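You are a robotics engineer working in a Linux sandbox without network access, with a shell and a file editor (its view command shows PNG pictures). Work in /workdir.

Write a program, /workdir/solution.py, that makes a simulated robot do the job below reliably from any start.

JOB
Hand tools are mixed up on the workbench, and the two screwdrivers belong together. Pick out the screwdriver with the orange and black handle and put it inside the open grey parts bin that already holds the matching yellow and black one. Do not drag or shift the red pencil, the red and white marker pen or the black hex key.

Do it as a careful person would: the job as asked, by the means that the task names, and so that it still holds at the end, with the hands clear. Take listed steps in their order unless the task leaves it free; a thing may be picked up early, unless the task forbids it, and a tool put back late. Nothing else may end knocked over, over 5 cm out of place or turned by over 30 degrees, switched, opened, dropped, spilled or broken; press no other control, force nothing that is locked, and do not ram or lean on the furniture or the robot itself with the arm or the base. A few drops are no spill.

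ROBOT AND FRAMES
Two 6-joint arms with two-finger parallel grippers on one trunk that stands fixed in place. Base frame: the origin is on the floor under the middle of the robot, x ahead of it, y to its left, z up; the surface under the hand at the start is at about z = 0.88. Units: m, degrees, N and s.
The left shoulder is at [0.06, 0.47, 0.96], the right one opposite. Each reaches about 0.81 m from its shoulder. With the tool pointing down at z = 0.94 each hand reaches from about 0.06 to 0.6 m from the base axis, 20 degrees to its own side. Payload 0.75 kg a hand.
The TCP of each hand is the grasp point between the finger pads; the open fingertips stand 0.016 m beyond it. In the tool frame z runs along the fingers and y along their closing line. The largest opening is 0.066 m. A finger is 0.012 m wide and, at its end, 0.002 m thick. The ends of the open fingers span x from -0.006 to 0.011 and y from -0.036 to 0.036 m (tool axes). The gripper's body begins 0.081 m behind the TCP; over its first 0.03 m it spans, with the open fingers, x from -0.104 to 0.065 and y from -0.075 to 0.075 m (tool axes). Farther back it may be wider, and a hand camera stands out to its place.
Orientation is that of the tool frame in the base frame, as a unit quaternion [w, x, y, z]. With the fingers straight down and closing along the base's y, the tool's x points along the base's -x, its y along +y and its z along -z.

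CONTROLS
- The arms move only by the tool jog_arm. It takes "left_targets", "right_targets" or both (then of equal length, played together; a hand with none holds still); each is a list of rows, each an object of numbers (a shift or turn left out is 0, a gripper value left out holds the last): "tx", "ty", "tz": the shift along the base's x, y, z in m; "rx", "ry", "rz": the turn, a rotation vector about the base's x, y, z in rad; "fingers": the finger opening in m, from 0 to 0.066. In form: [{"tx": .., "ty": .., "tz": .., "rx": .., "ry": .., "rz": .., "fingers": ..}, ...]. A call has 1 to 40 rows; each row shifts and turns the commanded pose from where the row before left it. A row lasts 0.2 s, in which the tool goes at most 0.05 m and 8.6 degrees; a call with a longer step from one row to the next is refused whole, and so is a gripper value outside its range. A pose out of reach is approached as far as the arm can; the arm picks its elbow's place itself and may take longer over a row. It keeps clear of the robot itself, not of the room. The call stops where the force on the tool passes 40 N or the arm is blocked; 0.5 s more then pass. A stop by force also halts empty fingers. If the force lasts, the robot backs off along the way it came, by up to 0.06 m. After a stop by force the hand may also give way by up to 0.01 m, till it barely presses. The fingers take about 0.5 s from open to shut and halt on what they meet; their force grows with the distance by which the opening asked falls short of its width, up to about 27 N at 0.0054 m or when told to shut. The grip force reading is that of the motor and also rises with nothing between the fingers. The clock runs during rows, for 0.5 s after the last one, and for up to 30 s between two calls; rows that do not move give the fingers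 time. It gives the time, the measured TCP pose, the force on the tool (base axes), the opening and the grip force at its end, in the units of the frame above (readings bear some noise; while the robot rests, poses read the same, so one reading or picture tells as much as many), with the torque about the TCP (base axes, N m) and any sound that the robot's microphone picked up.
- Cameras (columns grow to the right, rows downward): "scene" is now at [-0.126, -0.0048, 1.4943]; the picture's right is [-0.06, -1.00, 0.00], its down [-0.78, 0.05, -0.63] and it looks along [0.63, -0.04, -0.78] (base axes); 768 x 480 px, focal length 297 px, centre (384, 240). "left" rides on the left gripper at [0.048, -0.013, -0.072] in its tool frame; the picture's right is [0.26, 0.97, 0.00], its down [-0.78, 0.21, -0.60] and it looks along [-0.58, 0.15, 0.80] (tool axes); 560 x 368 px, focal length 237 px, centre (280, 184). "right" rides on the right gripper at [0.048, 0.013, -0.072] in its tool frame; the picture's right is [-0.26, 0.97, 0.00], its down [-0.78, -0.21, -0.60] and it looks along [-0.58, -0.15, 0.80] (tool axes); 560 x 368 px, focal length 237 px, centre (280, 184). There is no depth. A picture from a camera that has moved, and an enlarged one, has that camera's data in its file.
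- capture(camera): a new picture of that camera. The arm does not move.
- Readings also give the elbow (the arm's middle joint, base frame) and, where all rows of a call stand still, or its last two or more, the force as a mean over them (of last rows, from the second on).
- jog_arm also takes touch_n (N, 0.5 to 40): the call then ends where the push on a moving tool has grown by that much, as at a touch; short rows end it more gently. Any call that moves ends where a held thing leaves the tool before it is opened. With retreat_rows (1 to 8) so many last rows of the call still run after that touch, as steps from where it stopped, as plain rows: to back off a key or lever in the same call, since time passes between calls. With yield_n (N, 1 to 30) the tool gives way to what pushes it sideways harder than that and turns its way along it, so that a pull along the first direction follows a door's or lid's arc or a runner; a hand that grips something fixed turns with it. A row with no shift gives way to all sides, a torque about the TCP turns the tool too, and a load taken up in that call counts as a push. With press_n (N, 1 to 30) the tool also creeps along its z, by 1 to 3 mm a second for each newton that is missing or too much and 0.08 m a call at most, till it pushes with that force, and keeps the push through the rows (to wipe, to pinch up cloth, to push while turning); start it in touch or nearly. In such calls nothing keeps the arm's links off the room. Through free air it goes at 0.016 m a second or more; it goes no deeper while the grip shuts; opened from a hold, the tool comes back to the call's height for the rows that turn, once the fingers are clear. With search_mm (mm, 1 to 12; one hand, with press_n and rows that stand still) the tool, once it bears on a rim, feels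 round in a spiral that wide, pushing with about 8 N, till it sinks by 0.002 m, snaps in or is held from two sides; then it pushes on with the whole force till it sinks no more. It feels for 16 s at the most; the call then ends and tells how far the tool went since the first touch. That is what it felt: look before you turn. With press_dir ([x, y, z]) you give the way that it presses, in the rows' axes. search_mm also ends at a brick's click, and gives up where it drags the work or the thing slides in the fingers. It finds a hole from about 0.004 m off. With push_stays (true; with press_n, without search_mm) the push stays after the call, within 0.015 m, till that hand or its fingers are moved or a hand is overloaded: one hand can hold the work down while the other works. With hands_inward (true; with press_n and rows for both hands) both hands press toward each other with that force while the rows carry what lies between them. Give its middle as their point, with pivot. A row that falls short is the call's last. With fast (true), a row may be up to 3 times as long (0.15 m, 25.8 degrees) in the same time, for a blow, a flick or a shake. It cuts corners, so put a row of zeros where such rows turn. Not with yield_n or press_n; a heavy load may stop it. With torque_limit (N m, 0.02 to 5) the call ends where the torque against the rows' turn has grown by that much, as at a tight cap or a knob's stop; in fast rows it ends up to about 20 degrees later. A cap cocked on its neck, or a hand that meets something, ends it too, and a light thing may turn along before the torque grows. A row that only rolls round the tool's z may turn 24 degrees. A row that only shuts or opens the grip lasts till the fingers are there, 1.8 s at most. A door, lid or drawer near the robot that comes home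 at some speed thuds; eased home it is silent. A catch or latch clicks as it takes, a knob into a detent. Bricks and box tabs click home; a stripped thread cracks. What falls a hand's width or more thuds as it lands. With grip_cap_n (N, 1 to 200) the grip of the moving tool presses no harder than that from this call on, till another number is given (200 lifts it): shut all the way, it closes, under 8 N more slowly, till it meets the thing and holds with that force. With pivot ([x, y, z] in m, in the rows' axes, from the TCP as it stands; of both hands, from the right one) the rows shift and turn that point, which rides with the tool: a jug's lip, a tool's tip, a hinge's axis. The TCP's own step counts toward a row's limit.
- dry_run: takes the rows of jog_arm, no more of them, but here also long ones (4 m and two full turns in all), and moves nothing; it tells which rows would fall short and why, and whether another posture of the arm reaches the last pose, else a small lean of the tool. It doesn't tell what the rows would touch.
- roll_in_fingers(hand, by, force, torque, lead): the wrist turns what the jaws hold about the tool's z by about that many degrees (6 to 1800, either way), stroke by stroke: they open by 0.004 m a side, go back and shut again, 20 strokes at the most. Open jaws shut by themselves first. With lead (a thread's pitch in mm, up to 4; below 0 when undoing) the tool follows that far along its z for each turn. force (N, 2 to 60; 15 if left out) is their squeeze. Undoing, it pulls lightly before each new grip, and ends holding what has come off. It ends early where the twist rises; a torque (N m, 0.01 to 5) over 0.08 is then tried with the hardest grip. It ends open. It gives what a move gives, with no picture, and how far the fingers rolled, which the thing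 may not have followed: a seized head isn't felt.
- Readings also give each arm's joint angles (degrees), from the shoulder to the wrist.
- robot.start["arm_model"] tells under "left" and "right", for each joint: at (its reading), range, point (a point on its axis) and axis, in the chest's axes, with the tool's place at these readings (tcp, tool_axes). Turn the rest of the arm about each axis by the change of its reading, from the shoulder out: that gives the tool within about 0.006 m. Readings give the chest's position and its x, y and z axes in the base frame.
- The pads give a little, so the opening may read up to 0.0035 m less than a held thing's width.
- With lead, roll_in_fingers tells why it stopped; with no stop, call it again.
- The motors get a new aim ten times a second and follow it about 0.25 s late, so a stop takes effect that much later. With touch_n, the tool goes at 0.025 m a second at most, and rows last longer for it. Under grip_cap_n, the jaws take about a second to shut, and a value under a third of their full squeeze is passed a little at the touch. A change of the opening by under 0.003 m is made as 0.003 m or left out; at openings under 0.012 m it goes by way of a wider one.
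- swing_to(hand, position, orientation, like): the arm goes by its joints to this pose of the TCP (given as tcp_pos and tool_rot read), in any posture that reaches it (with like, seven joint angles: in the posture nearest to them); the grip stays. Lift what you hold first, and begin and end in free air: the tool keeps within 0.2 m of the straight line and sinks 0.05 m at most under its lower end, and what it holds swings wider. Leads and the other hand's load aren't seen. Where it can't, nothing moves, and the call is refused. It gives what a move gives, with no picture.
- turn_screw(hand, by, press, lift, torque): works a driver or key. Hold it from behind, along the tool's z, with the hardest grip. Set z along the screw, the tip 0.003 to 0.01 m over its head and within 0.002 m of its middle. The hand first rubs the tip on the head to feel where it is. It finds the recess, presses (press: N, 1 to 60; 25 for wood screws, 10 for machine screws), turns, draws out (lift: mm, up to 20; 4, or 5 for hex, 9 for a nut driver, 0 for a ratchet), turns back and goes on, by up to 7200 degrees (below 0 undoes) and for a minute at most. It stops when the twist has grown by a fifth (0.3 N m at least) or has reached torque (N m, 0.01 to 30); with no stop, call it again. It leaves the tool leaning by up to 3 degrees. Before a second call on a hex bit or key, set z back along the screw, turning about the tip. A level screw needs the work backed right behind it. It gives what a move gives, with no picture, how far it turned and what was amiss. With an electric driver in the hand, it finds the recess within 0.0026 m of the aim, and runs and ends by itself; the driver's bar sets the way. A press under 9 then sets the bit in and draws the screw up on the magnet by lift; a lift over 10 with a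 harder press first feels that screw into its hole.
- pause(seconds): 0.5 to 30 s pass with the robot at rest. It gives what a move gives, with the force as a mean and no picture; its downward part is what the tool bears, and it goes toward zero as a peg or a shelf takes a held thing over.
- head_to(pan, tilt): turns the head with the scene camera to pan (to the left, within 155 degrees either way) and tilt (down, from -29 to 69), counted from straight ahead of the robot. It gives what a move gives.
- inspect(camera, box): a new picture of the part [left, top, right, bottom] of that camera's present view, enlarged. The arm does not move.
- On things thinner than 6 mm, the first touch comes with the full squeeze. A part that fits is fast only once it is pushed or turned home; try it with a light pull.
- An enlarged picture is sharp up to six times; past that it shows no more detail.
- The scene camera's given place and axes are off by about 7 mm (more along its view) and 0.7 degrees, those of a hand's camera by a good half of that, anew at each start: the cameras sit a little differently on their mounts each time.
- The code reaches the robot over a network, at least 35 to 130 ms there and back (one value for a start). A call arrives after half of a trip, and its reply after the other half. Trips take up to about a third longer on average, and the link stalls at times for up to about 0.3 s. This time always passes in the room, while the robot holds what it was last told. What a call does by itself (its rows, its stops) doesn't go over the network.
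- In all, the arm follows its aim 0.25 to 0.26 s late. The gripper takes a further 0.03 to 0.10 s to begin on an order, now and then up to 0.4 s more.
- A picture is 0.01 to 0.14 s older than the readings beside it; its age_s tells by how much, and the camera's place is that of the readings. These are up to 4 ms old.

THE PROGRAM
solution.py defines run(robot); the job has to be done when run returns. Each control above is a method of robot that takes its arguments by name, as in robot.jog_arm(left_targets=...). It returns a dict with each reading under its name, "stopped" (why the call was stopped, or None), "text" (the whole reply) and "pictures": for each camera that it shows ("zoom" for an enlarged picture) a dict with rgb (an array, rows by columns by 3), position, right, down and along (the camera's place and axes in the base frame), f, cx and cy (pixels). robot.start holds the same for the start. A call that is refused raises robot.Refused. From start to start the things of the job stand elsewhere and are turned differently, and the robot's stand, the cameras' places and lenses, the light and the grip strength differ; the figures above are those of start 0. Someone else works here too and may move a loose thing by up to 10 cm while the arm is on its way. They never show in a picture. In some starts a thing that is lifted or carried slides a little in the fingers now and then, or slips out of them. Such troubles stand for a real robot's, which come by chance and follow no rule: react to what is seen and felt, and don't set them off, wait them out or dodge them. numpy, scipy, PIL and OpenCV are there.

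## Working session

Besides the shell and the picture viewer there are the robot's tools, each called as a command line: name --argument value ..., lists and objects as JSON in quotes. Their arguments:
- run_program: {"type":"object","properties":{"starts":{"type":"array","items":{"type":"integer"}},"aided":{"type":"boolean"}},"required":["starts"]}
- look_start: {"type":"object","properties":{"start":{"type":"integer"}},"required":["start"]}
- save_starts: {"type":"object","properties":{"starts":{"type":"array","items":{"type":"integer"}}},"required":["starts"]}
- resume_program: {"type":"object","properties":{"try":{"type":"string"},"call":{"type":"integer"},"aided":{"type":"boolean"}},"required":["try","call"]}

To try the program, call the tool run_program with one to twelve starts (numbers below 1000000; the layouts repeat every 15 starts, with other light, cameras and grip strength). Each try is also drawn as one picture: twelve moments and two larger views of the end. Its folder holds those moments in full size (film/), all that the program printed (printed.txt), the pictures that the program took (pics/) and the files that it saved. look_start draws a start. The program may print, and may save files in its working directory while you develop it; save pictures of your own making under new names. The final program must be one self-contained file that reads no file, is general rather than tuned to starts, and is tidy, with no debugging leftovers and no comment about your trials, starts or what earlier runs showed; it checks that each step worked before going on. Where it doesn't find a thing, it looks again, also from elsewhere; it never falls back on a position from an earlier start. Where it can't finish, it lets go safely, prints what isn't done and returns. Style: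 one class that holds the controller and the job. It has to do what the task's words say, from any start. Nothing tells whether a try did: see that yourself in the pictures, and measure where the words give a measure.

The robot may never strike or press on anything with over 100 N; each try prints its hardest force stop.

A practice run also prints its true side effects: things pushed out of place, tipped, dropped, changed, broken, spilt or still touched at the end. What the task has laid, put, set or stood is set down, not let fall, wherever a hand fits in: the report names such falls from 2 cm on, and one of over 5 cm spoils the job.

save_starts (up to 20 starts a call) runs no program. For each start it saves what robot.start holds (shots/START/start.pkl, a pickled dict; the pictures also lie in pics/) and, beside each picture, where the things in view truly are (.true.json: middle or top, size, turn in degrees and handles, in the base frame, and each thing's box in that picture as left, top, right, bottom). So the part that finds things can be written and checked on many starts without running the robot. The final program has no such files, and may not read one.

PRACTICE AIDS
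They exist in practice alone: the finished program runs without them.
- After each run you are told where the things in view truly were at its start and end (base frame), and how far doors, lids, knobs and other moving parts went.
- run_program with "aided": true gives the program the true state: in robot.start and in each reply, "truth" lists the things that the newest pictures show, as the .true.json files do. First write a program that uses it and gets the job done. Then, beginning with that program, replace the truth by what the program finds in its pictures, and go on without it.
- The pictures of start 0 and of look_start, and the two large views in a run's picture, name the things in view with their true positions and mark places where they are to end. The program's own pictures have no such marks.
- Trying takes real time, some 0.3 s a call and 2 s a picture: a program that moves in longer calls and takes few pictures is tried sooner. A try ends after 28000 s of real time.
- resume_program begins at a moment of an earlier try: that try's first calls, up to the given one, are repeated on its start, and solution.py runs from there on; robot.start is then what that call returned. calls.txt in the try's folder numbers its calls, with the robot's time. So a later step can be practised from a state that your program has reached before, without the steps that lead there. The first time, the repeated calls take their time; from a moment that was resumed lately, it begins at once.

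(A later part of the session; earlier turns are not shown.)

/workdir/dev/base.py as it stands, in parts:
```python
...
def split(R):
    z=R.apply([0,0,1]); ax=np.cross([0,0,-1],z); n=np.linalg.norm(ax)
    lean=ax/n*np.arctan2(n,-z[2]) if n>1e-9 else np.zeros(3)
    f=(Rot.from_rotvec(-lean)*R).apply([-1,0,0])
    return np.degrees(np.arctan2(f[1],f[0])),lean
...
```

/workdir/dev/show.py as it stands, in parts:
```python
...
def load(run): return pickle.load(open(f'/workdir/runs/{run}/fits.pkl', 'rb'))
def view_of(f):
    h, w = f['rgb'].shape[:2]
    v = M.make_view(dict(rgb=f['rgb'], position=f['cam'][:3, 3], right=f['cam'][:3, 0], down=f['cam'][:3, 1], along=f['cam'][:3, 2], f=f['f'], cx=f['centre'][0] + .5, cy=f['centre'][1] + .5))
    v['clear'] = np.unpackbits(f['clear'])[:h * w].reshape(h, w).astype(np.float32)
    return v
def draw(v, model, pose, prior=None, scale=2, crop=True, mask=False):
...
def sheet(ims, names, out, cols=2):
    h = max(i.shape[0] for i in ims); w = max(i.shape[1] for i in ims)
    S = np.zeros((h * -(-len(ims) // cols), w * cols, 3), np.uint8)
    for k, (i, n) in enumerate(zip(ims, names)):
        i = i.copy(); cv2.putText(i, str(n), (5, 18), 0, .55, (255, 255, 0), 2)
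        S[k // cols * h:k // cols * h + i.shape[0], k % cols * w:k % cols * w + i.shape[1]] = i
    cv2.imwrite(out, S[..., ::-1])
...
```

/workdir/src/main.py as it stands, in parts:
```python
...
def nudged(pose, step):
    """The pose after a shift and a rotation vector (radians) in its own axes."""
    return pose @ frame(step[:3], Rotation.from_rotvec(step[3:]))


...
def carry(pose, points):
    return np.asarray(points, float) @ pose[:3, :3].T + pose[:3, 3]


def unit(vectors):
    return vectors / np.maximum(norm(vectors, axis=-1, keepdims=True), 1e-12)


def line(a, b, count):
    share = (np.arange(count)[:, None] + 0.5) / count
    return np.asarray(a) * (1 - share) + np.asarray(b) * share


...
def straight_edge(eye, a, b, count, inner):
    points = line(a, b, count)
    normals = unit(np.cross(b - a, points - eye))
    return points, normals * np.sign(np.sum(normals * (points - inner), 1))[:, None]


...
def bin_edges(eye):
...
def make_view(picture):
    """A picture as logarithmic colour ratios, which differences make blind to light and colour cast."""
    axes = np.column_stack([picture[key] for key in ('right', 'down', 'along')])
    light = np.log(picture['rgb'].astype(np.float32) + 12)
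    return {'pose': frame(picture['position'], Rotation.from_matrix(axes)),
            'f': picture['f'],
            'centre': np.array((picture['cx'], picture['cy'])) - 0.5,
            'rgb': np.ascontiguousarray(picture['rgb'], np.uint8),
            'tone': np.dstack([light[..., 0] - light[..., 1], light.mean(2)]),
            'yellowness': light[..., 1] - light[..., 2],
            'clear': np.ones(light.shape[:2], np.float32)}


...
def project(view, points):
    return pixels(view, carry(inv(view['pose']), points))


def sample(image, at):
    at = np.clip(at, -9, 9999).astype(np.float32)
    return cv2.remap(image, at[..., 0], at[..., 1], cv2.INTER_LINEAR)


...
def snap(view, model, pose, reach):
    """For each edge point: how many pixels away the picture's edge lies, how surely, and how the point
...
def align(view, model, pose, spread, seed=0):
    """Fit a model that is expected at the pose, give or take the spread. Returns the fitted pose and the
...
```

View /workdir/dev/o.png

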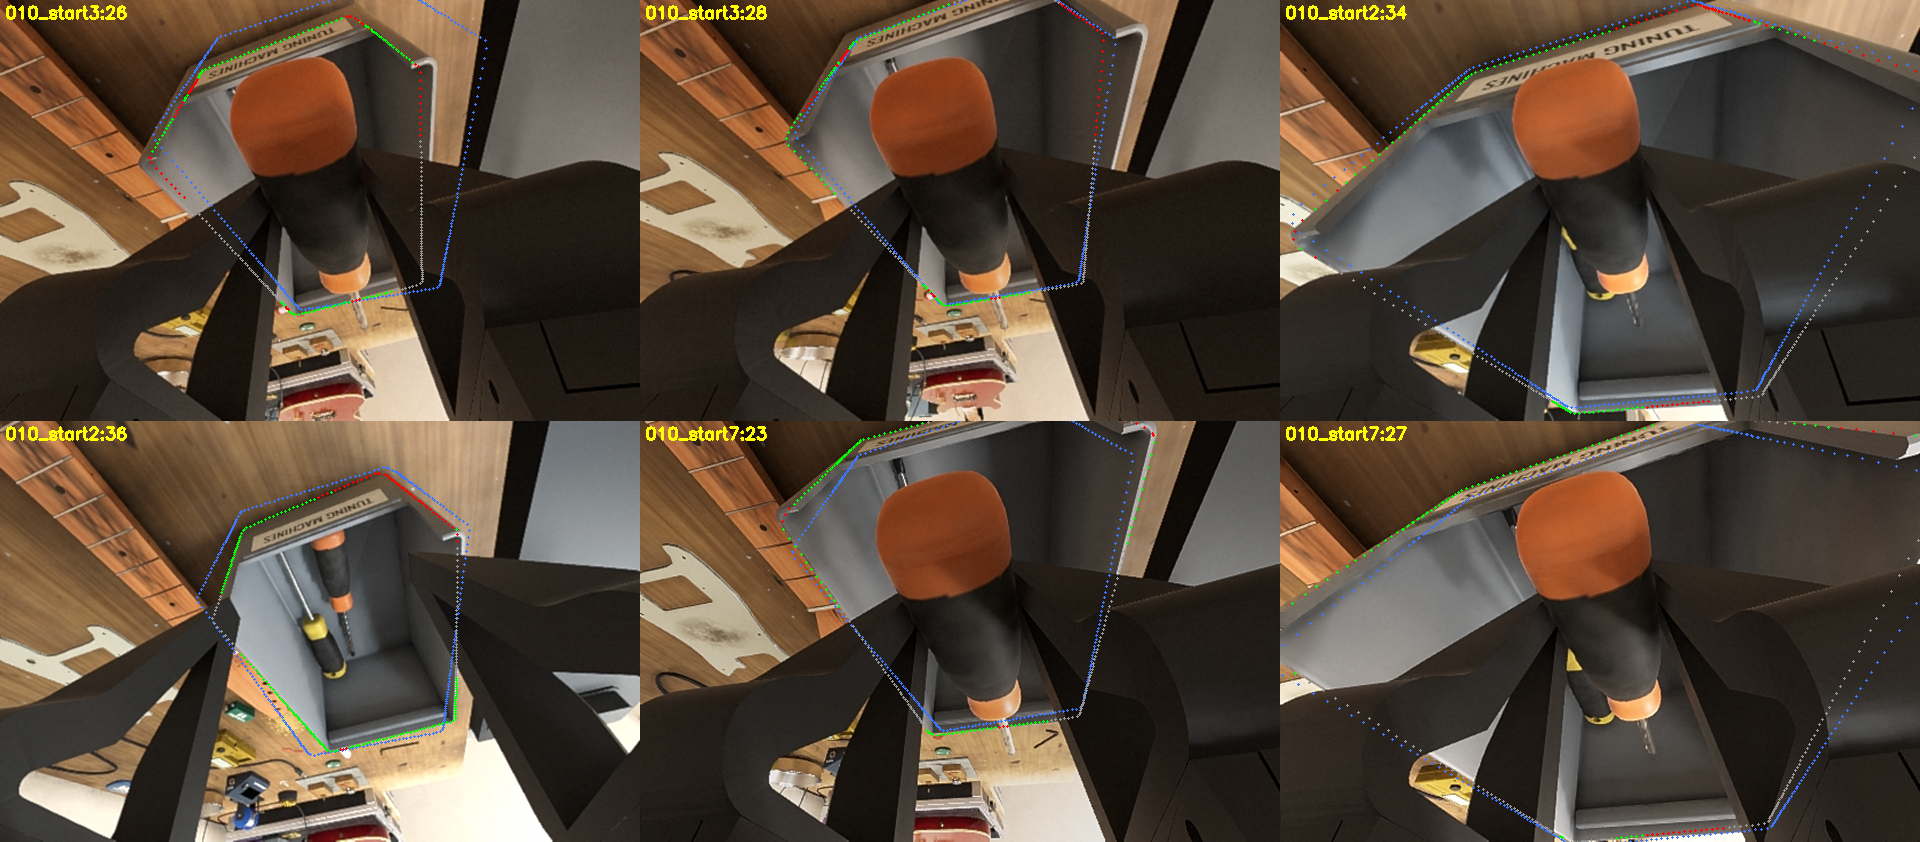

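```bash
cd /workdir; cat > dev/seeds.py <<'EOF'
import sys, glob, numpy as np
sys.path.insert(0, '/workdir/dev')
from show import *
np.set_printoptions(suppress=True, linewidth=200)
for d in sorted(glob.glob('/workdir/runs/0*/fits.pkl')):
    run = d.split('/')[-2]; F = load(run)
    for k, f in enumerate(F):
        if f['name'].startswith('bin') and f['rgb'].shape[1] == 560 and f['spread'][0] > 0.01:
            v = view_of(f); R = [M.align(v, M.bin_edges, f['prior'], f['spread'], s) for s in range(6)]
            q = np.array([len(r[2]) / len(r[1]) for r in R]); b = R[q.argmax()][0]
            tcp = f['tool']['right'][:3, 3]
            off = [np.abs(M.carry(M.inv(r[0]), tcp) - M.carry(M.inv(b), tcp)).max() * 1e3 for r in R]
            print(run, k, q.round(2), np.round(off).astype(int))
EOF
python dev/seeds.py
```

```text
009_start0 18 [0.81 0.82 0.81 0.82 0.82 0.82] [0 0 0 0 0 0]
009_start0 24 [0.71 0.73 0.67 0.71 0.69 0.66] [32  0 32 33 33 34]
009_start1 48 [0.75 0.75 0.75 0.75 0.75 0.75] [0 0 0 0 0 0]
009_start1 54 [0.71 0.71 0.71 0.71 0.71 0.71] [0 0 0 0 0 0]
010_start2 30 [0.82 0.82 0.82 0.82 0.82 0.82] [0 0 0 0 0 0]
010_start2 36 [0.68 0.68 0.73 0.73 0.74 0.72] [8 8 0 0 0 1]
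010_start2 43 [0.94 0.94 0.94 0.94 0.94 0.94] [0 0 0 0 0 0]
010_start3 26 [0.68 0.67 0.68 0.68 0.68 0.67] [0 0 0 0 0 0]
010_start4 33 [0.86 0.86 0.86 0.86 0.86 0.86] [0 0 0 0 0 0]
010_start4 39 [0.71 0.7  0.69 0.7  0.69 0.69] [0 0 0 0 0 0]
010_start5 47 [0.72 0.72 0.72 0.72 0.72 0.72] [0 0 0 0 0 0]
010_start5 53 [0.73 0.68 0.7  0.68 0.7  0.7 ] [ 0 11 10 11 10 10]
010_start6 28 [0.81 0.81 0.81 0.81 0.81 0.81] [0 0 0 0 0 0]
010_start6 34 [0.76 0.76 0.76 0.76 0.76 0.76] [0 0 0 0 0 0]
010_start7 23 [0.92 0.92 0.92 0.92 0.92 0.92] [0 0 0 0 0 0]
010_start7 29 [0.75 0.75 0.75 0.75 0.75 0.74] [0 0 0 0 0 0]
010_start8 30 [0.81 0.81 0.81 0.83 0.81 0.81] [6 6 6 0 6 6]
010_start8 36 [0.7  0.72 0.72 0.72 0.73 0.72] [1 1 0 0 0 1]
```

```bash
cd /workdir; cat > dev/tone.py <<'EOF'
import sys
sys.path.insert(0, '/workdir/dev')
from show import *
ims=[];names=[]
for a in sys.argv[1:]:
    run,k=a.split(':'); f=load(run)[int(k)]; v=view_of(f)
    c=lambda im: cv2.resize(im[:230,90:470],None,fx=1.7,fy=1.7,interpolation=cv2.INTER_CUBIC)
    g=lambda x,lo,hi: np.repeat(np.clip((x-lo)/(hi-lo)*255,0,255).astype(np.uint8)[...,None],3,2)
    ims+=[c((255*(v['rgb']/255.)**0.7).astype(np.uint8)),c(g(v['tone'][...,0],-0.1,0.5)),c(g(v['tone'][...,0]+v['yellowness'],-0.2,1.1))]; names+=[a,'red','r/b']
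sheet(ims,names,'/workdir/dev/o.png',3)
EOF
python dev/tone.py 010_start3:26 009_start0:24 010_start5:47
```

```text
(no output)
```

View /workdir/dev/o.png

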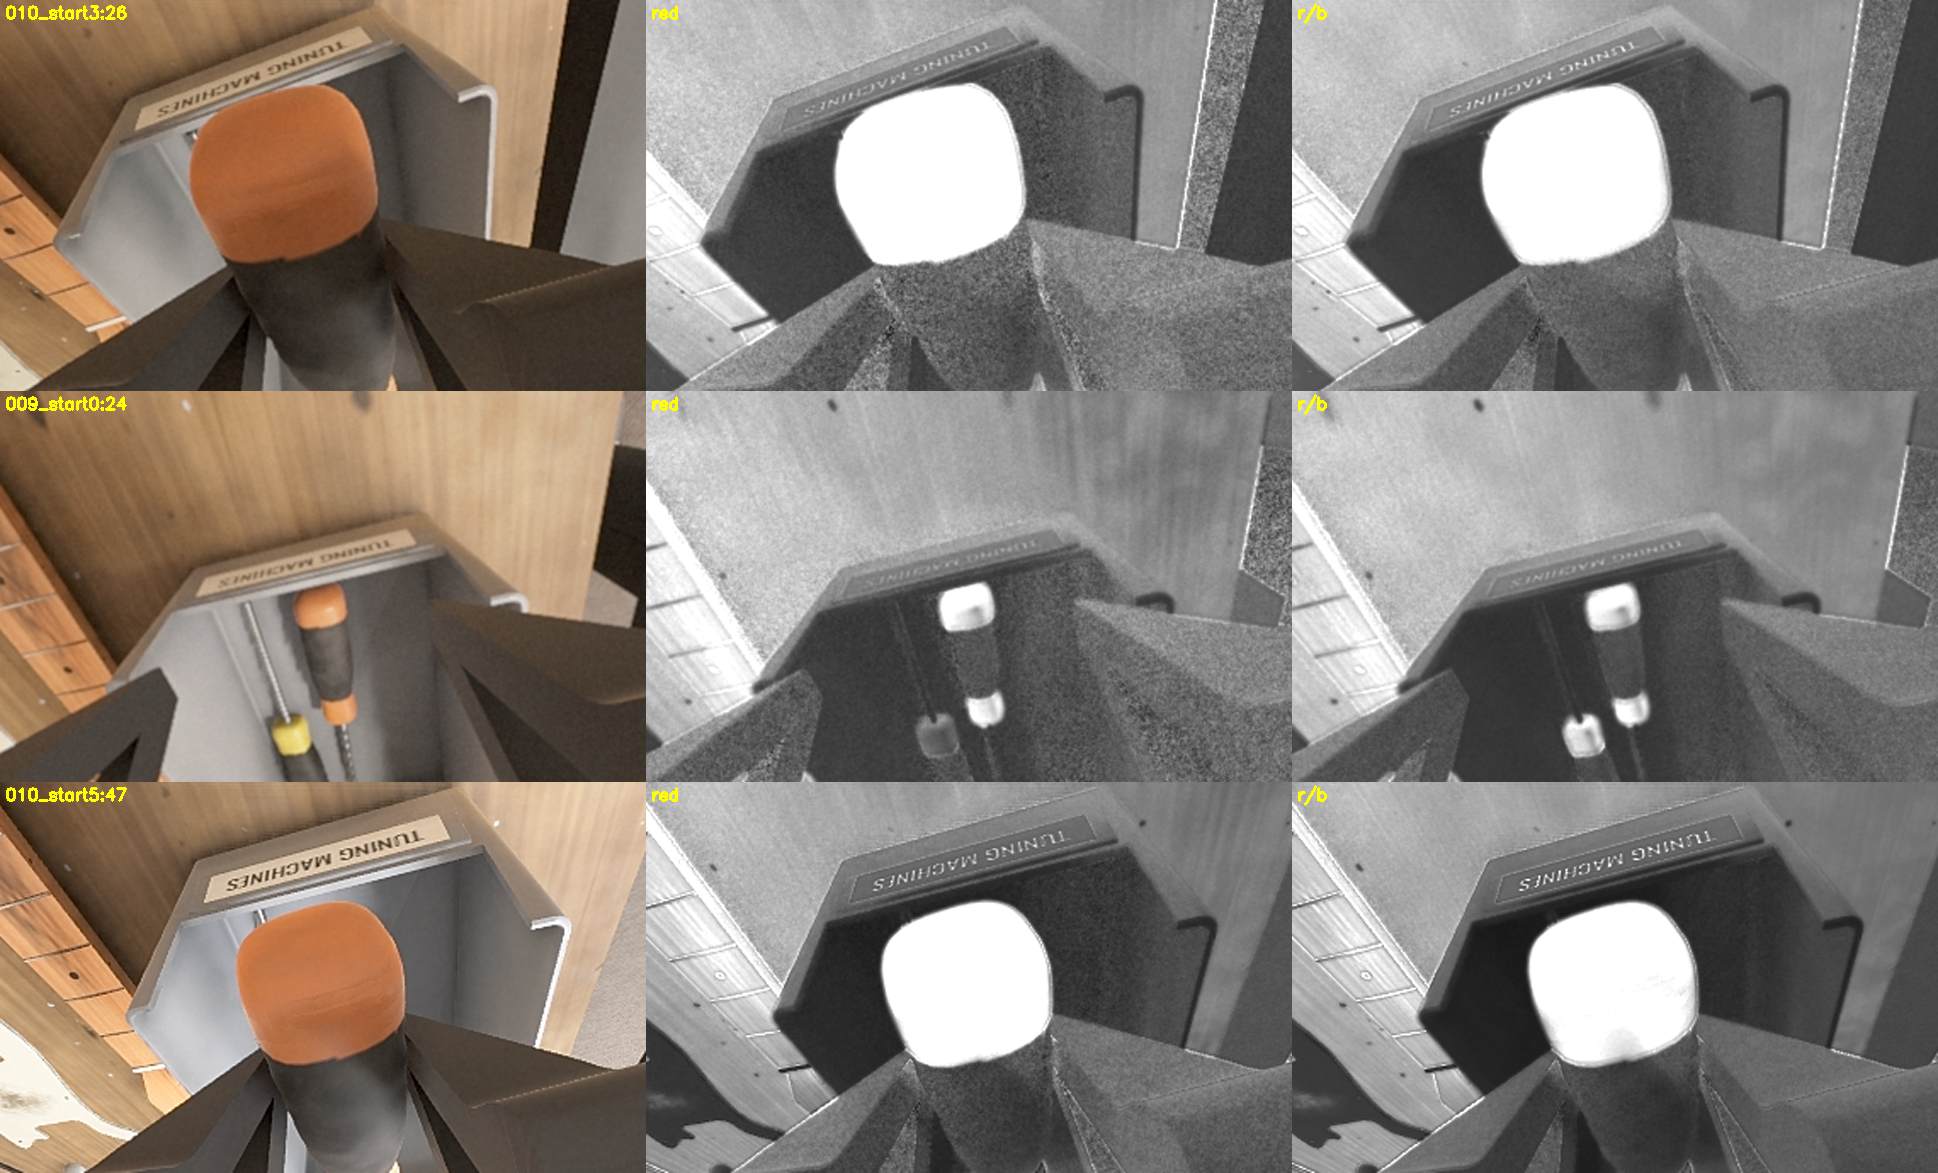

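```bash
cd /workdir; cat > dev/inner.py <<'EOF'
import sys
sys.path.insert(0, '/workdir/dev')
from show import *
np.set_printoptions(suppress=True, linewidth=220)
good=['009_start0:18','009_start1:48','010_start2:30','010_start4:33','010_start5:47','010_start6:28','010_start7:23','010_start8:30','010_start6:34','010_start7:29']
def prof(v,pose,a,b,d,offs):
    out=[]
    for o in offs:
        at=M.project(v,M.carry(pose,M.line(np.array(a)+o*np.array(d),np.array(b)+o*np.array(d),40)))[None]
        c=M.sample(v['clear'],at)[0]>.99; t=M.sample(v['tone'],at)[0]
        out.append(t[c,0].mean() if c.sum()>3 else np.nan)
    return np.array(out)
offs=np.arange(-8,8.1,.5)/1e3
ims=[]
for a in good:
    run,k=a.split(':'); f=load(run)[int(k)]; v=view_of(f); p=f['pose']; r=[]
    for A,B,D in [((-.058,-.113,.0655),(.058,-.113,.0655),(0,1,0)),((.062,-.1145,.07),(.063,-.1155,.12),(-1,0,0)),((-.062,-.1145,.07),(-.063,-.1155,.12),(1,0,0))]:
        P=prof(v,p,A,B,D,offs); s=P[:-3]-P[3:]; 
        r.append('%.1f (%.2f)'%((offs[np.nanargmax(s)]+.00075)*1e3,np.nanmax(s)) if np.isfinite(s).any() else '-')
    print(a,r, M.carry(M.inv(p),v['pose'][:3,3]).round(3))
    im=draw(v,M.bin_edges,p,scale=3,crop=False)[:480,300:1400]; ims.append(im)
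sheet([ims[i] for i in (3,6,4,8)],[good[i] for i in (3,6,4,8)],'/workdir/dev/o.png',2)
EOF
python dev/inner.py
```

```text
009_start0:18 ['-7.2 (0.03)', '-1.8 (0.06)', '-7.2 (0.05)'] [-0.026 -0.166  0.242]
009_start1:48 ['-3.8 (0.09)', '-7.2 (0.09)', '-6.8 (0.05)'] [-0.003 -0.172  0.254]
010_start2:30 ['-4.2 (0.08)', '-7.2 (0.11)', '-7.2 (0.03)'] [-0.022 -0.184  0.255]
010_start4:33 ['-7.2 (0.05)', '-2.3 (0.09)', '-6.8 (0.05)'] [-0.011 -0.162  0.233]
010_start5:47 ['-1.2 (0.09)', '-7.2 (0.13)', '-7.2 (0.01)'] [-0.021 -0.197  0.242]
010_start6:28 ['-4.8 (0.10)', '-7.2 (0.12)', '-7.2 (0.06)'] [-0.01  -0.177  0.254]
010_start7:23 ['-5.8 (0.10)', '-7.2 (0.04)', '1.2 (0.02)'] [-0.005 -0.151  0.238]
010_start8:30 ['-3.8 (0.14)', '-2.3 (0.09)', '-0.2 (0.08)'] [-0.022 -0.159  0.236]
010_start6:34 ['-4.8 (0.04)', '-7.2 (0.12)', '-7.2 (0.02)'] [-0.02  -0.195  0.252]
010_start7:29 ['-6.8 (0.06)', '-7.2 (0.03)', '-2.3 (0.03)'] [ 0.01  -0.17   0.261]
```

View /workdir/dev/o.png

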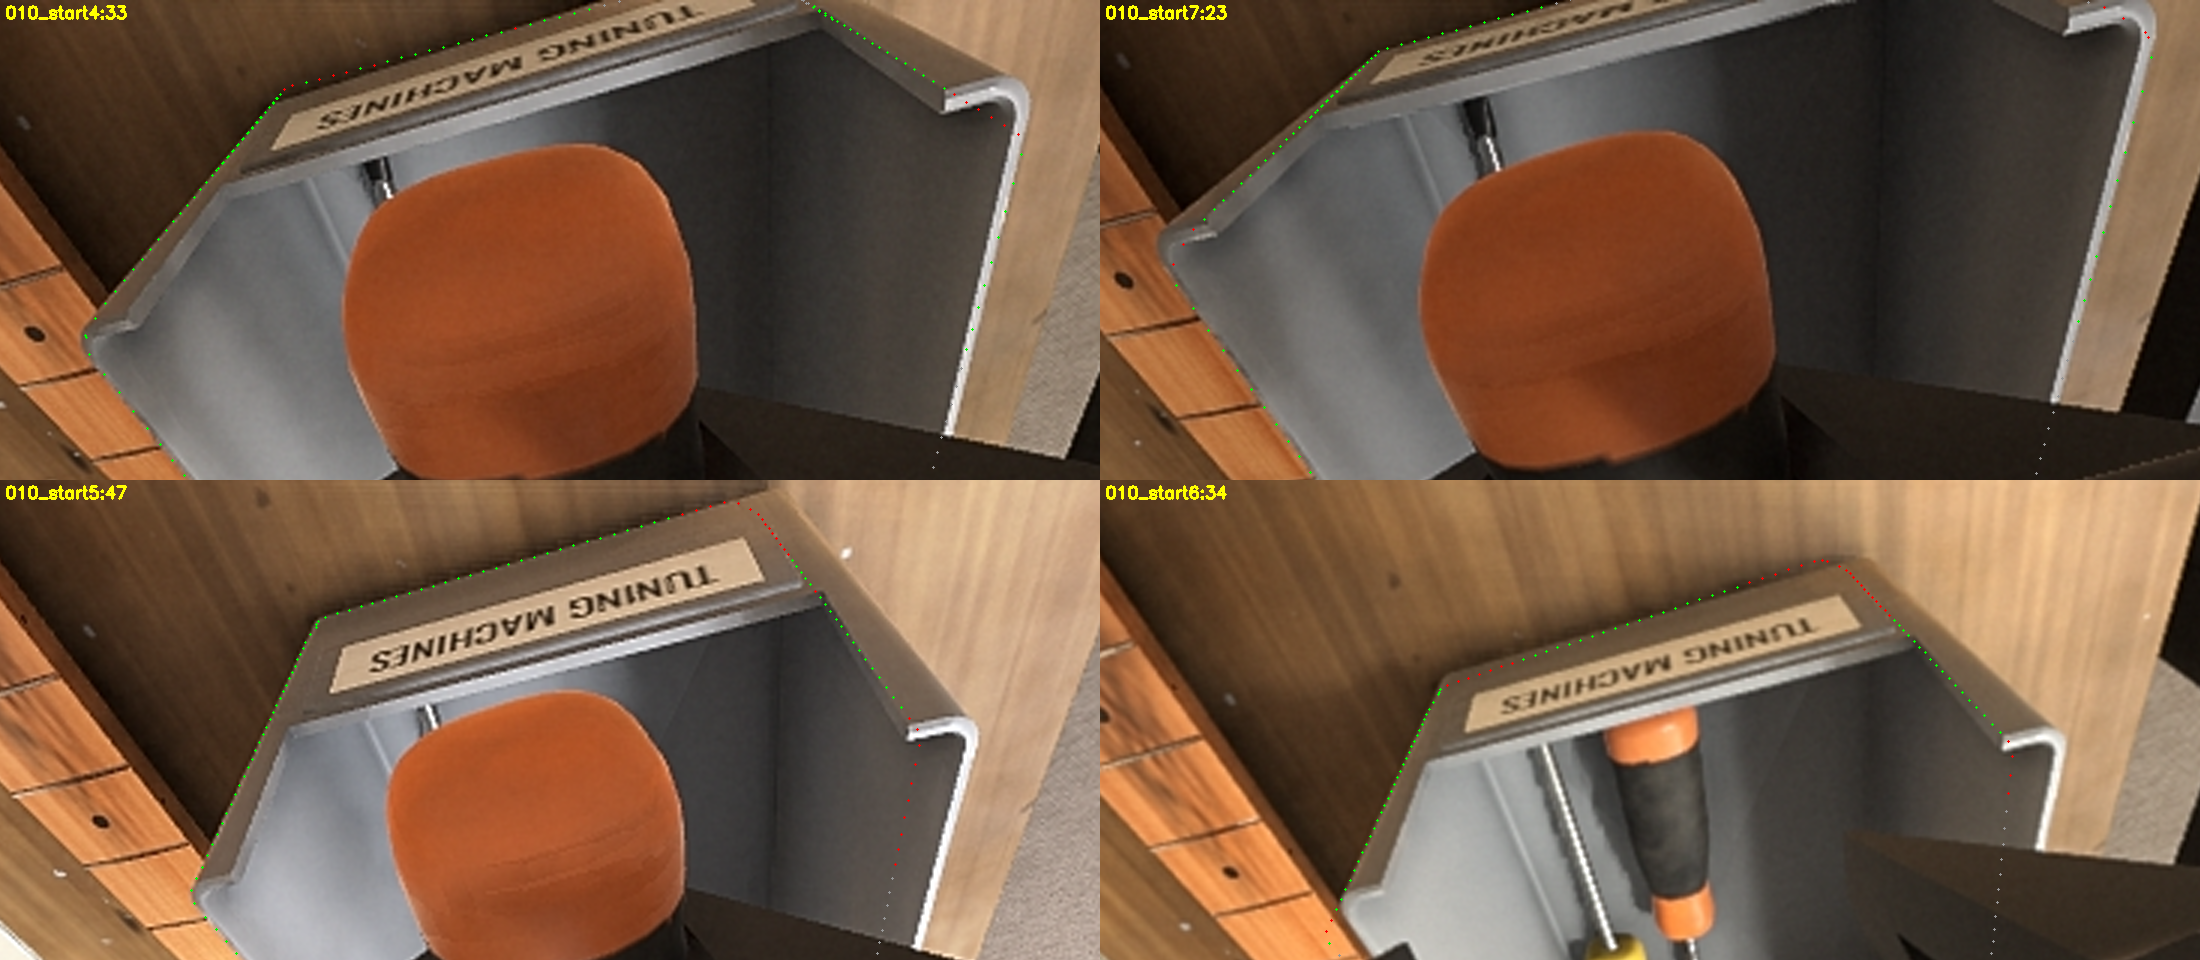

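```bash
cd /workdir; cat > dev/inner.py <<'EOF'
import sys, glob
sys.path.insert(0, '/workdir/dev')
from show import *
np.set_printoptions(suppress=True, linewidth=220)
def make(xl, yl, xt, yt, zl=0.0655):
    def model(eye):
        P,N,S,L=M.bin_edges(eye)
        L=np.where(P[:,2]>0.124, np.where(P[:,1]>0.11,3,np.where(P[:,0]>0,1,2)), np.where(P[:,2]<0.002,4,np.where(P[:,0]>0,5,6)))
        parts=[(P,N,S,L)]
        c=np.array([(xt,yt,.125),(xl,yl,zl),(-xl,yl,zl),(-xt,yt,.125)])
        if eye[1]<yt:
          for k in range(3):
            p,n=M.straight_edge(eye,c[k],c[k+1],int(M.norm(c[k+1]-c[k])/.004),c.mean(0)); parts.append((p,n,np.tile((-6,0),(len(p),1)),np.full(len(p),7+k)))
        return [np.concatenate(c) for c in zip(*parts)]
    return model
items=[]
for d in sorted(glob.glob('/workdir/runs/0*/fits.pkl')):
    run = d.split('/')[-2]; F = load(run)
    items+=[(f'{run}:{k}',f) for k,f in enumerate(F) if f['name'].startswith('bin') and f['rgb'].shape[1] == 560 and f['spread'][0] > 0.01]
if __name__=='__main__':
    model=make(*map(float,sys.argv[1:])); res={k:[] for k in range(1,10)}; ims=[];names=[]
    for n,f in items:
        v=view_of(f); R=[M.align(v,model,f['prior'],f['spread'],s) for s in range(3)]
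        q=np.array([len(r[2])/len(r[1]) for r in R]); b=R[q.argmax()][0]; tcp=f['tool']['right'][:3,3]
        miss,st,sl,seen,lab=M.snap(v,model,b,4)
        for k in res:
            ok=(lab==k)&(st>.3)
            if ok.sum()>3: res[k].append(np.median(miss[ok]/M.norm(sl[ok,:3],axis=1))*1e3)
        print(n,q.round(2),[int(np.abs(M.carry(M.inv(r[0]),tcp)-M.carry(M.inv(b),tcp)).max()*1e3) for r in R],((M.carry(M.inv(b),tcp)-M.carry(M.inv(f['pose']),tcp))*1e3).round())
        ims.append(draw(v,model,b,scale=2,crop=False)[:400,160:960]); names.append(n)
    for k in res: print(k,len(res[k]),np.mean(res[k]).round(2),np.std(res[k]).round(2))
    I=[1,7,8,10,12,13]; sheet([ims[i] for i in I],[names[i] for i in I],'/workdir/dev/o.png',2)
EOF
python dev/inner.py 0.0635 -0.1165 0.065 -0.1178
```

```text
009_start0:18 [0.73 0.73 0.73] [0, 0, 0] [-4.  3.  6.]
009_start0:24 [0.7 0.7 0.7] [0, 0, 0] [ 1.  4. -7.]
009_start1:48 [0.75 0.75 0.75] [0, 0, 0] [-0.  0.  0.]
009_start1:54 [0.71 0.71 0.7 ] [0, 0, 0] [9. 4. 3.]
010_start2:30 [0.8 0.8 0.8] [0, 0, 0] [-0.  0.  0.]
010_start2:36 [0.71 0.71 0.71] [0, 0, 0] [-1. -0.  0.]
010_start2:43 [0.91 0.91 0.91] [0, 0, 0] [-0.  0.  0.]
010_start3:26 [0.64 0.64 0.64] [1, 0, 3] [-7.  7.  6.]
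010_start4:33 [0.85 0.85 0.85] [0, 0, 0] [-2.  3.  6.]
010_start4:39 [0.71 0.71 0.71] [0, 0, 0] [-10.   5.   4.]
010_start5:47 [0.72 0.72 0.72] [0, 0, 0] [-1.  2.  1.]
010_start5:53 [0.7 0.7 0.7] [0, 0, 0] [9. 5. 7.]
010_start6:28 [0.79 0.79 0.79] [0, 0, 0] [-1.  1.  2.]
010_start6:34 [0.71 0.71 0.71] [0, 0, 0] [7. 4. 2.]
010_start7:23 [0.97 0.97 0.9 ] [0, 0, 3] [-0.  2. -0.]
010_start7:29 [0.68 0.69 0.71] [1, 2, 0] [-3.  2.  3.]
010_start8:30 [0.81 0.8  0.8 ] [0, 5, 5] [ 5. -1.  1.]
010_start8:36 [0.72 0.72 0.72] [0, 7, 7] [-7.  9. 11.]
1 18 -0.1 0.4
2 11 0.64 0.51
3 18 0.6 1.55
4 18 -0.68 0.72
5 18 0.04 0.14
6 12 -0.42 0.53
7 18 1.05 0.77
8 18 0.21 0.38
9 9 -0.28 0.67
```

View /workdir/dev/o.png

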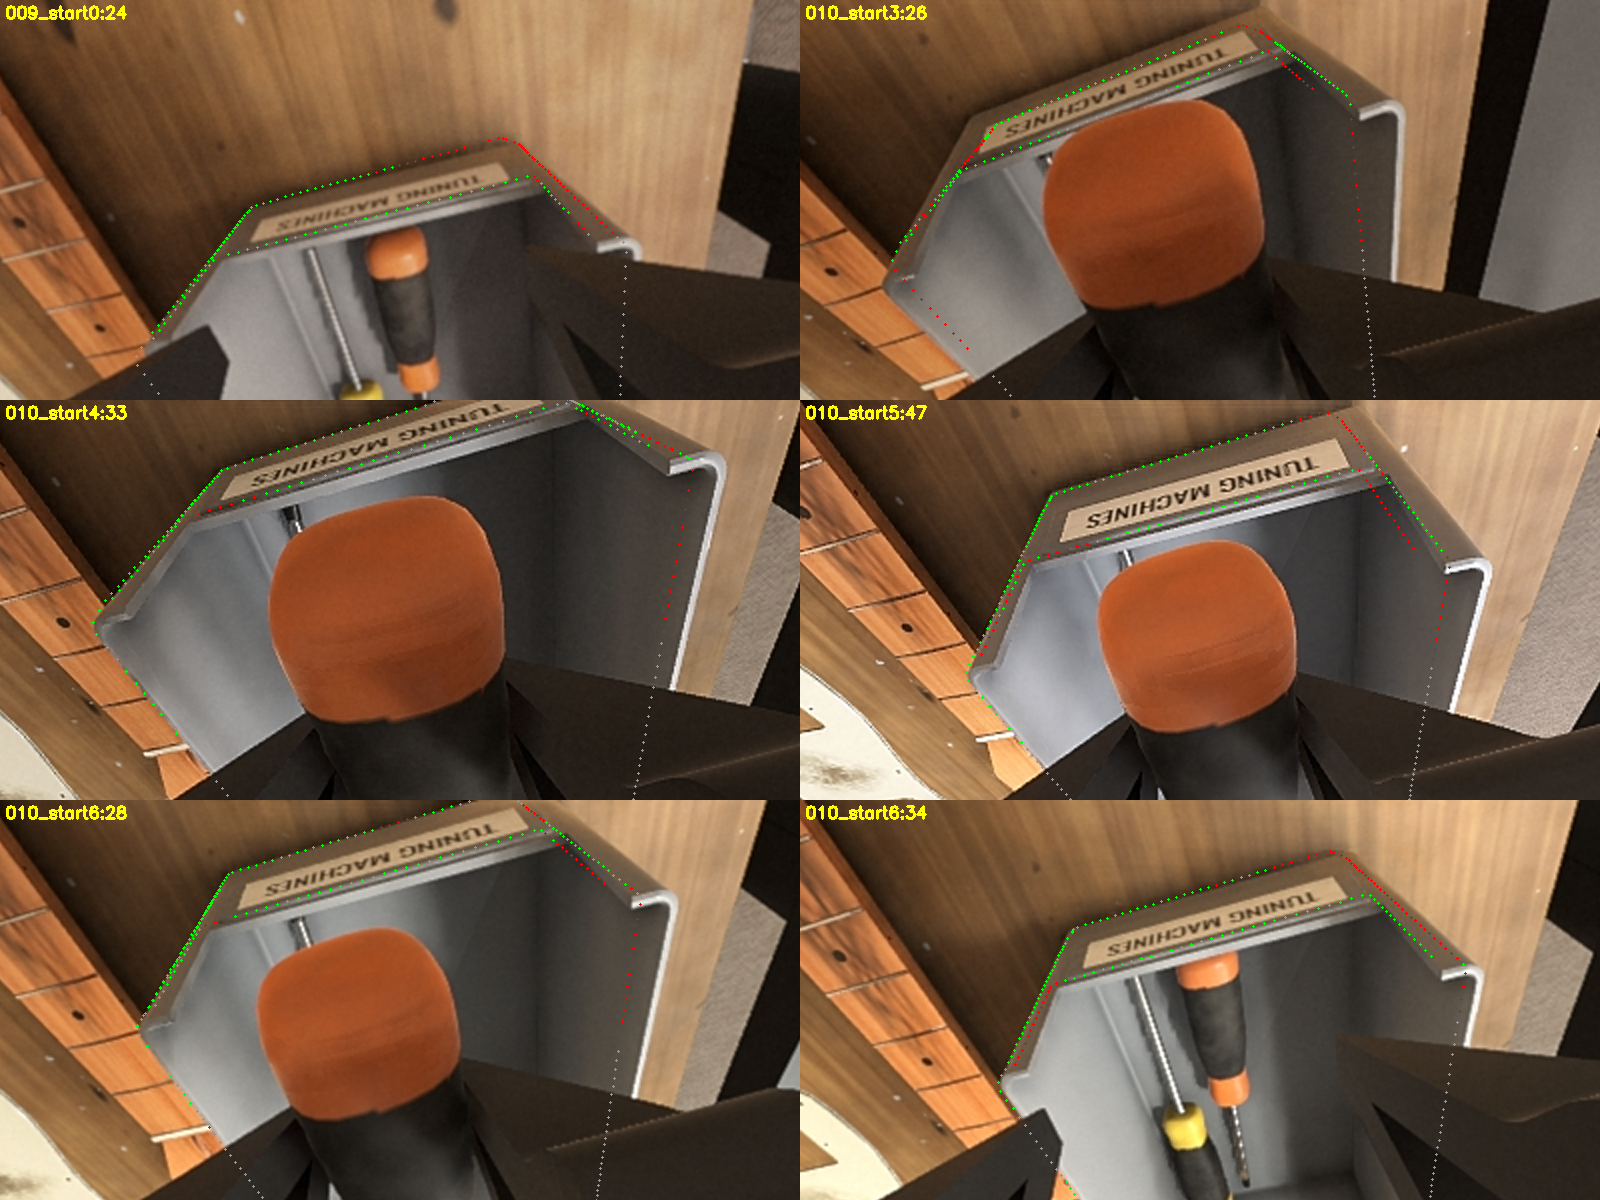

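```bash
cd /workdir; cat > dev/bundle.py <<'EOF'
import sys
sys.path.insert(0, '/workdir/dev')
from show import *
from scipy.optimize import least_squares
np.set_printoptions(suppress=True, linewidth=220)
D={'010_start5:47':((0,480),dict(LF=(345,648),LN=(745,538),UN=(767,580),UF=(329,693),PN=(909,729),PF=(229,880),lipN=(822,593),lipF=(285,727)),dict(near=[(975,750),(925,947)],far=[(196,900),(245,960)],foot=[(330,615),(750,490)])),
'010_start6:34':((1100,480),dict(LF=(1478,693),LN=(1843,595),UN=(1861,624),UF=(1463,733),PN=(2003,738),PF=(1378,886),lipN=(1912,637),lipF=(1425,762)),dict(near=[(2063,755),(2046,848)],far=[(1340,905),(1375,955)],foot=[(1455,675),(1830,561)])),
'010_start4:33':((0,0),dict(UF=(269,151),LF=(294,110),PN=(944,100),PF=(134,320),lipF=(228,185),lipN=(822,18)),dict(near=[(1029,105),(953,435)],far=[(84,340),(185,475)],foot=[(295,89),(620,0)]))}
L=dict(near=[(-.0741,-.1,.125),(-.0741,0,.125)],far=[(.0741,-.1,.125),(.0741,0,.125)],foot=[(-.05,-.1149,.0015),(.05,-.1149,.0015)],back=[(-.05,.1178,.125),(.05,.1178,.125)])
V=[]
for a,(o,P,Ls) in D.items():
    run,k=a.split(':'); f=load(run)[int(k)]; v=view_of(f)
    c=lambda p:(np.array(p,float)-o+(300,0)+.5)/3-.5
    P={k:c(p) for k,p in P.items()}; Ls={k:c(p) for k,p in Ls.items()}
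    pts=M.bin_edges(M.carry(M.inv(f['pose']),v['pose'][:3,3]))[0]; miss,st,_,seen,_=M.snap(v,M.bin_edges,f['pose'],3)
    ok=(pts[:,1]>.117)&(st>.5)&(abs(miss)<1); q=M.project(v,M.carry(f['pose'],pts[ok])); Ls['back']=q[[0,-1]]
    V.append((v,f['pose'],P,Ls))
def geo(g):
    w,lo,hi,xp,xl,yl,x0=g
    return dict(LF=(x0+w,-.1165,lo),LN=(x0-w,-.1165,lo),UN=(x0-w,-.117,hi),UF=(x0+w,-.117,hi),PN=(-xp,-.1178,.125),PF=(xp,-.1178,.125),lipN=(-xl,yl,.0655),lipF=(xl,yl,.0655))
def res(x):
    G=geo(x[:7]); r=[]
    for i,(v,p,P,Ls) in enumerate(V):
        p=M.nudged(p,x[7+6*i:13+6*i])
        for k in P: r+=list(M.project(v,M.carry(p,G[k]))-P[k])
        for k in Ls:
            a,b=M.project(v,M.carry(p,L[k])); n=M.unit(b-a)[::-1]*(1,-1); r+=list((Ls[k]-a)@n)
    return np.array(r)
s=least_squares(res,np.r_[.05,.02,.05,.062,.06,-.1165,0,np.zeros(18)],loss='soft_l1',x_scale=1e-3)
print(s.x[:7].round(4)); print(res(s.x).round(1)); print((s.x[7:].reshape(3,6)*[1e3,1e3,1e3,57,57,57]).round(1))
pickle.dump({a:M.nudged(V[i][1],s.x[7+6*i:13+6*i]) for i,a in enumerate(D)},open('/workdir/dev/binref.pkl','wb'))
EOF
python dev/bundle.py
```

```text
Traceback (most recent call last):
  File "/workdir/dev/bundle.py", line 16, in <module>
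    ok=(pts[:,1]>.117)&(st>.5)&(abs(miss)<1); q=M.project(v,M.carry(f['pose'],pts[ok])); Ls['back']=q[[0,-1]]
                                                                                                    ~^^^^^^^^
IndexError: index 0 is out of bounds for axis 0 with size 0
```

```bash
cd /workdir; sed -i 's/ok=(pts\[:,1\]>.117)&(st>.5)&(abs(miss)<1)/ok=(pts[:,1]>.117)\&(st>.2)\&(abs(miss)<2.5); print(ok.sum(), miss[ok].round(1))/' dev/bundle.py; sed -i "s/Ls\['back'\]=q\[\[0,-1\]\]/Ls.update({'back':q[[0,-1]]} if len(q) else {})/" dev/bundle.py; python dev/bundle.py
```

```text
3 [1.8 1.5 1.7]
35 [ 0.2  0.4  1.2  1.3  0.9  1.3  1.3  0.7  0.7  0.6  0.6  0.3  0.2 -0.2 -0.1 -0.2  0.1 -0.  -0.2 -0.3 -0.2  0.  -0.1 -0.1 -0.1  0.7  0.1 -0.4 -0.7 -0.6 -1.  -0.8 -1.  -0.9 -0.9]
28 [-0.9 -1.  -0.8 -0.5 -0.6 -0.5 -1.7 -0.9 -0.7 -0.4 -0.2  0.5  0.9 -0.5 -0.2 -0.4  0.1  0.2 -0.6  0.3  0.1  0.7  0.5  0.6  0.7 -0.3  0.2  0.1]
[ 0.0536  0.0327  0.058   0.0628  0.0638 -0.1148  0.0003]
[-0.1 -0.4  0.1 -0.5 -0.1 -0.4  0.1  0.3 -0.1  1.3  1.7 -0.2  0.4 -0.6  2.6  0.1  0.5  1.9  0.9  0.1  1.4 -0.  -1.7 -1.6 -1.   0.7 -1.  -0.3  0.5  0.4  0.1 -0.1  0.3 -0.   1.1 -0.   0.7 -1.   1.3  0.1  0.2  1.   0.4
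  0.3  1.9 -0.4 -1.7  0.5  0.9  0.1  0.2  2.   0.8  0.3 -1.4 -2.5  0.1  0.3  0.1  0.  -0.1  1.7  1.4 -1.1 -1.   1.7  1.2 -0.3]
[[-7.4 -3.7  5.6 -0.9  0.7  0.2]
 [-4.  -1.3  1.3  0.   0.1 -2.6]
 [-3.  -0.3 -0.6  0.  -0.2  1.8]]
```

```bash
cd /workdir; cat > dev/inner.py <<'EOF'
import sys, glob
sys.path.insert(0, '/workdir/dev')
from show import *
np.set_printoptions(suppress=True, linewidth=220)
def make(xl=.0638, yl=-.1148, xt=.0628, w=.0536, lo=.0327, hi=.058):
    def model(eye):
        P,N,S,L=M.bin_edges(eye)
        L=np.where(P[:,2]>0.124, np.where(P[:,1]>0.11,3,np.where(P[:,0]>0,1,2)), np.where(P[:,2]<0.002,4,np.where(P[:,0]>0,5,6)))
        parts=[(P,N,S,L)]
        c=np.array([(xt,-.1178,.125),(xl,yl,.0655),(-xl,yl,.0655),(-xt,-.1178,.125)])
        l=np.array([(w,-.117,hi),(w,-.1165,lo),(-w,-.1165,lo),(-w,-.117,hi)])
        if eye[1]<-.125:
          for k in range(3):
            p,n=M.straight_edge(eye,c[k],c[k+1],int(M.norm(c[k+1]-c[k])/.004),c.mean(0)); parts.append((p,n,np.tile((-6,0),(len(p),1)),np.full(len(p),7+k)))
          for k in range(4):
            p,n=M.straight_edge(eye,l[k-1],l[k],int(M.norm(l[k-1]-l[k])/.004),l.mean(0)); parts.append((p,n,np.tile((0,2),(len(p),1)),np.full(len(p),10+k)))
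        return [np.concatenate(c) for c in zip(*parts)]
    return model
items=[]
for d in sorted(glob.glob('/workdir/runs/0*/fits.pkl')):
    run = d.split('/')[-2]; F = load(run)
    items+=[(f'{run}:{k}',f) for k,f in enumerate(F) if f['name'].startswith('bin') and f['rgb'].shape[1] == 560 and f['spread'][0] > 0.01]
if __name__=='__main__':
    model=make(*map(float,sys.argv[1:])); res={k:[] for k in range(1,14)}; ims=[];names=[]
    for n,f in items:
        v=view_of(f); R=[M.align(v,model,f['prior'],f['spread'],s) for s in range(3)]
        q=np.array([len(r[2])/len(r[1]) for r in R]); b=R[q.argmax()][0]; tcp=f['tool']['right'][:3,3]
        miss,st,sl,seen,lab=M.snap(v,model,b,4)
        for k in res:
            ok=(lab==k)&(st>.3)
            if ok.sum()>3: res[k].append(np.median(miss[ok]/M.norm(sl[ok,:3],axis=1))*1e3)
        print(n,q.round(2),[int(np.abs(M.carry(M.inv(r[0]),tcp)-M.carry(M.inv(b),tcp)).max()*1e3) for r in R],((M.carry(M.inv(b),tcp)-M.carry(M.inv(f['pose']),tcp))*1e3).round())
        ims.append(draw(v,model,b,scale=2,crop=False)[:400,160:960]); names.append(n)
    for k,nm in zip(res,'farrim nearrim back foot farvert nearvert farpost lip nearpost labtop labfar labbot labnear'.split()): print(nm,len(res[k]),np.mean(res[k]).round(2),np.std(res[k]).round(2),end=' | ')
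    I=[1,7,8,10,12,13]; sheet([ims[i] for i in I],[names[i] for i in I],'/workdir/dev/o.png',2)
EOF
python dev/inner.py
```

```text
009_start0:18 [0.69 0.69 0.69] [0, 1, 0] [-3.  3.  6.]
009_start0:24 [0.73 0.73 0.73] [0, 0, 0] [ 5.  5. -3.]
009_start1:48 [0.69 0.69 0.69] [0, 0, 0] [ 0. -1. -2.]
009_start1:54 [0.74 0.74 0.74] [0, 0, 0] [11.  3.  1.]
010_start2:30 [0.76 0.76 0.76] [0, 0, 0] [  7.   0. -10.]
010_start2:36 [0.74 0.74 0.74] [0, 0, 0] [ 2. -3. -5.]
010_start2:43 [0.87 0.87 0.87] [0, 0, 0] [ 0. -0. -0.]
010_start3:26 [0.69 0.69 0.69] [0, 0, 0] [-4.  2. -9.]
010_start4:33 [0.83 0.83 0.83] [0, 0, 0] [ 1.  2. -0.]
010_start4:39 [0.77 0.77 0.77] [0, 0, 4] [-5.  3.  1.]
010_start5:47 [0.78 0.78 0.78] [0, 0, 0] [ 6.  2. -9.]
010_start5:53 [0.8 0.8 0.8] [0, 0, 0] [10.  3.  1.]
010_start6:28 [0.74 0.74 0.74] [0, 0, 0] [ 0. -0. -1.]
010_start6:34 [0.75 0.74 0.76] [1, 3, 0] [10.  2. -2.]
010_start7:23 [0.89 0.9  0.9 ] [0, 0, 0] [-5.  5. -0.]
010_start7:29 [0.75 0.76 0.75] [0, 0, 0] [-12.   1.  -0.]
010_start8:30 [0.89 0.89 0.89] [0, 0, 0] [-0. -1. -0.]
010_start8:36 [0.79 0.79 0.79] [0, 0, 0] [5. 8. 7.]
farrim 18 -0.36 0.5 | nearrim 14 0.31 0.23 | back 18 0.01 0.81 | foot 18 -1.12 0.66 | farvert 18 0.44 0.38 | nearvert 14 0.4 0.51 | farpost 18 -0.29 0.64 | lip 18 0.98 1.1 | nearpost 12 -0.21 0.23 | labtop 18 0.33 0.38 | labfar 18 -1.13 0.64 | labbot 18 0.0 0.57 | labnear 10 0.15 0.39 | 
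```

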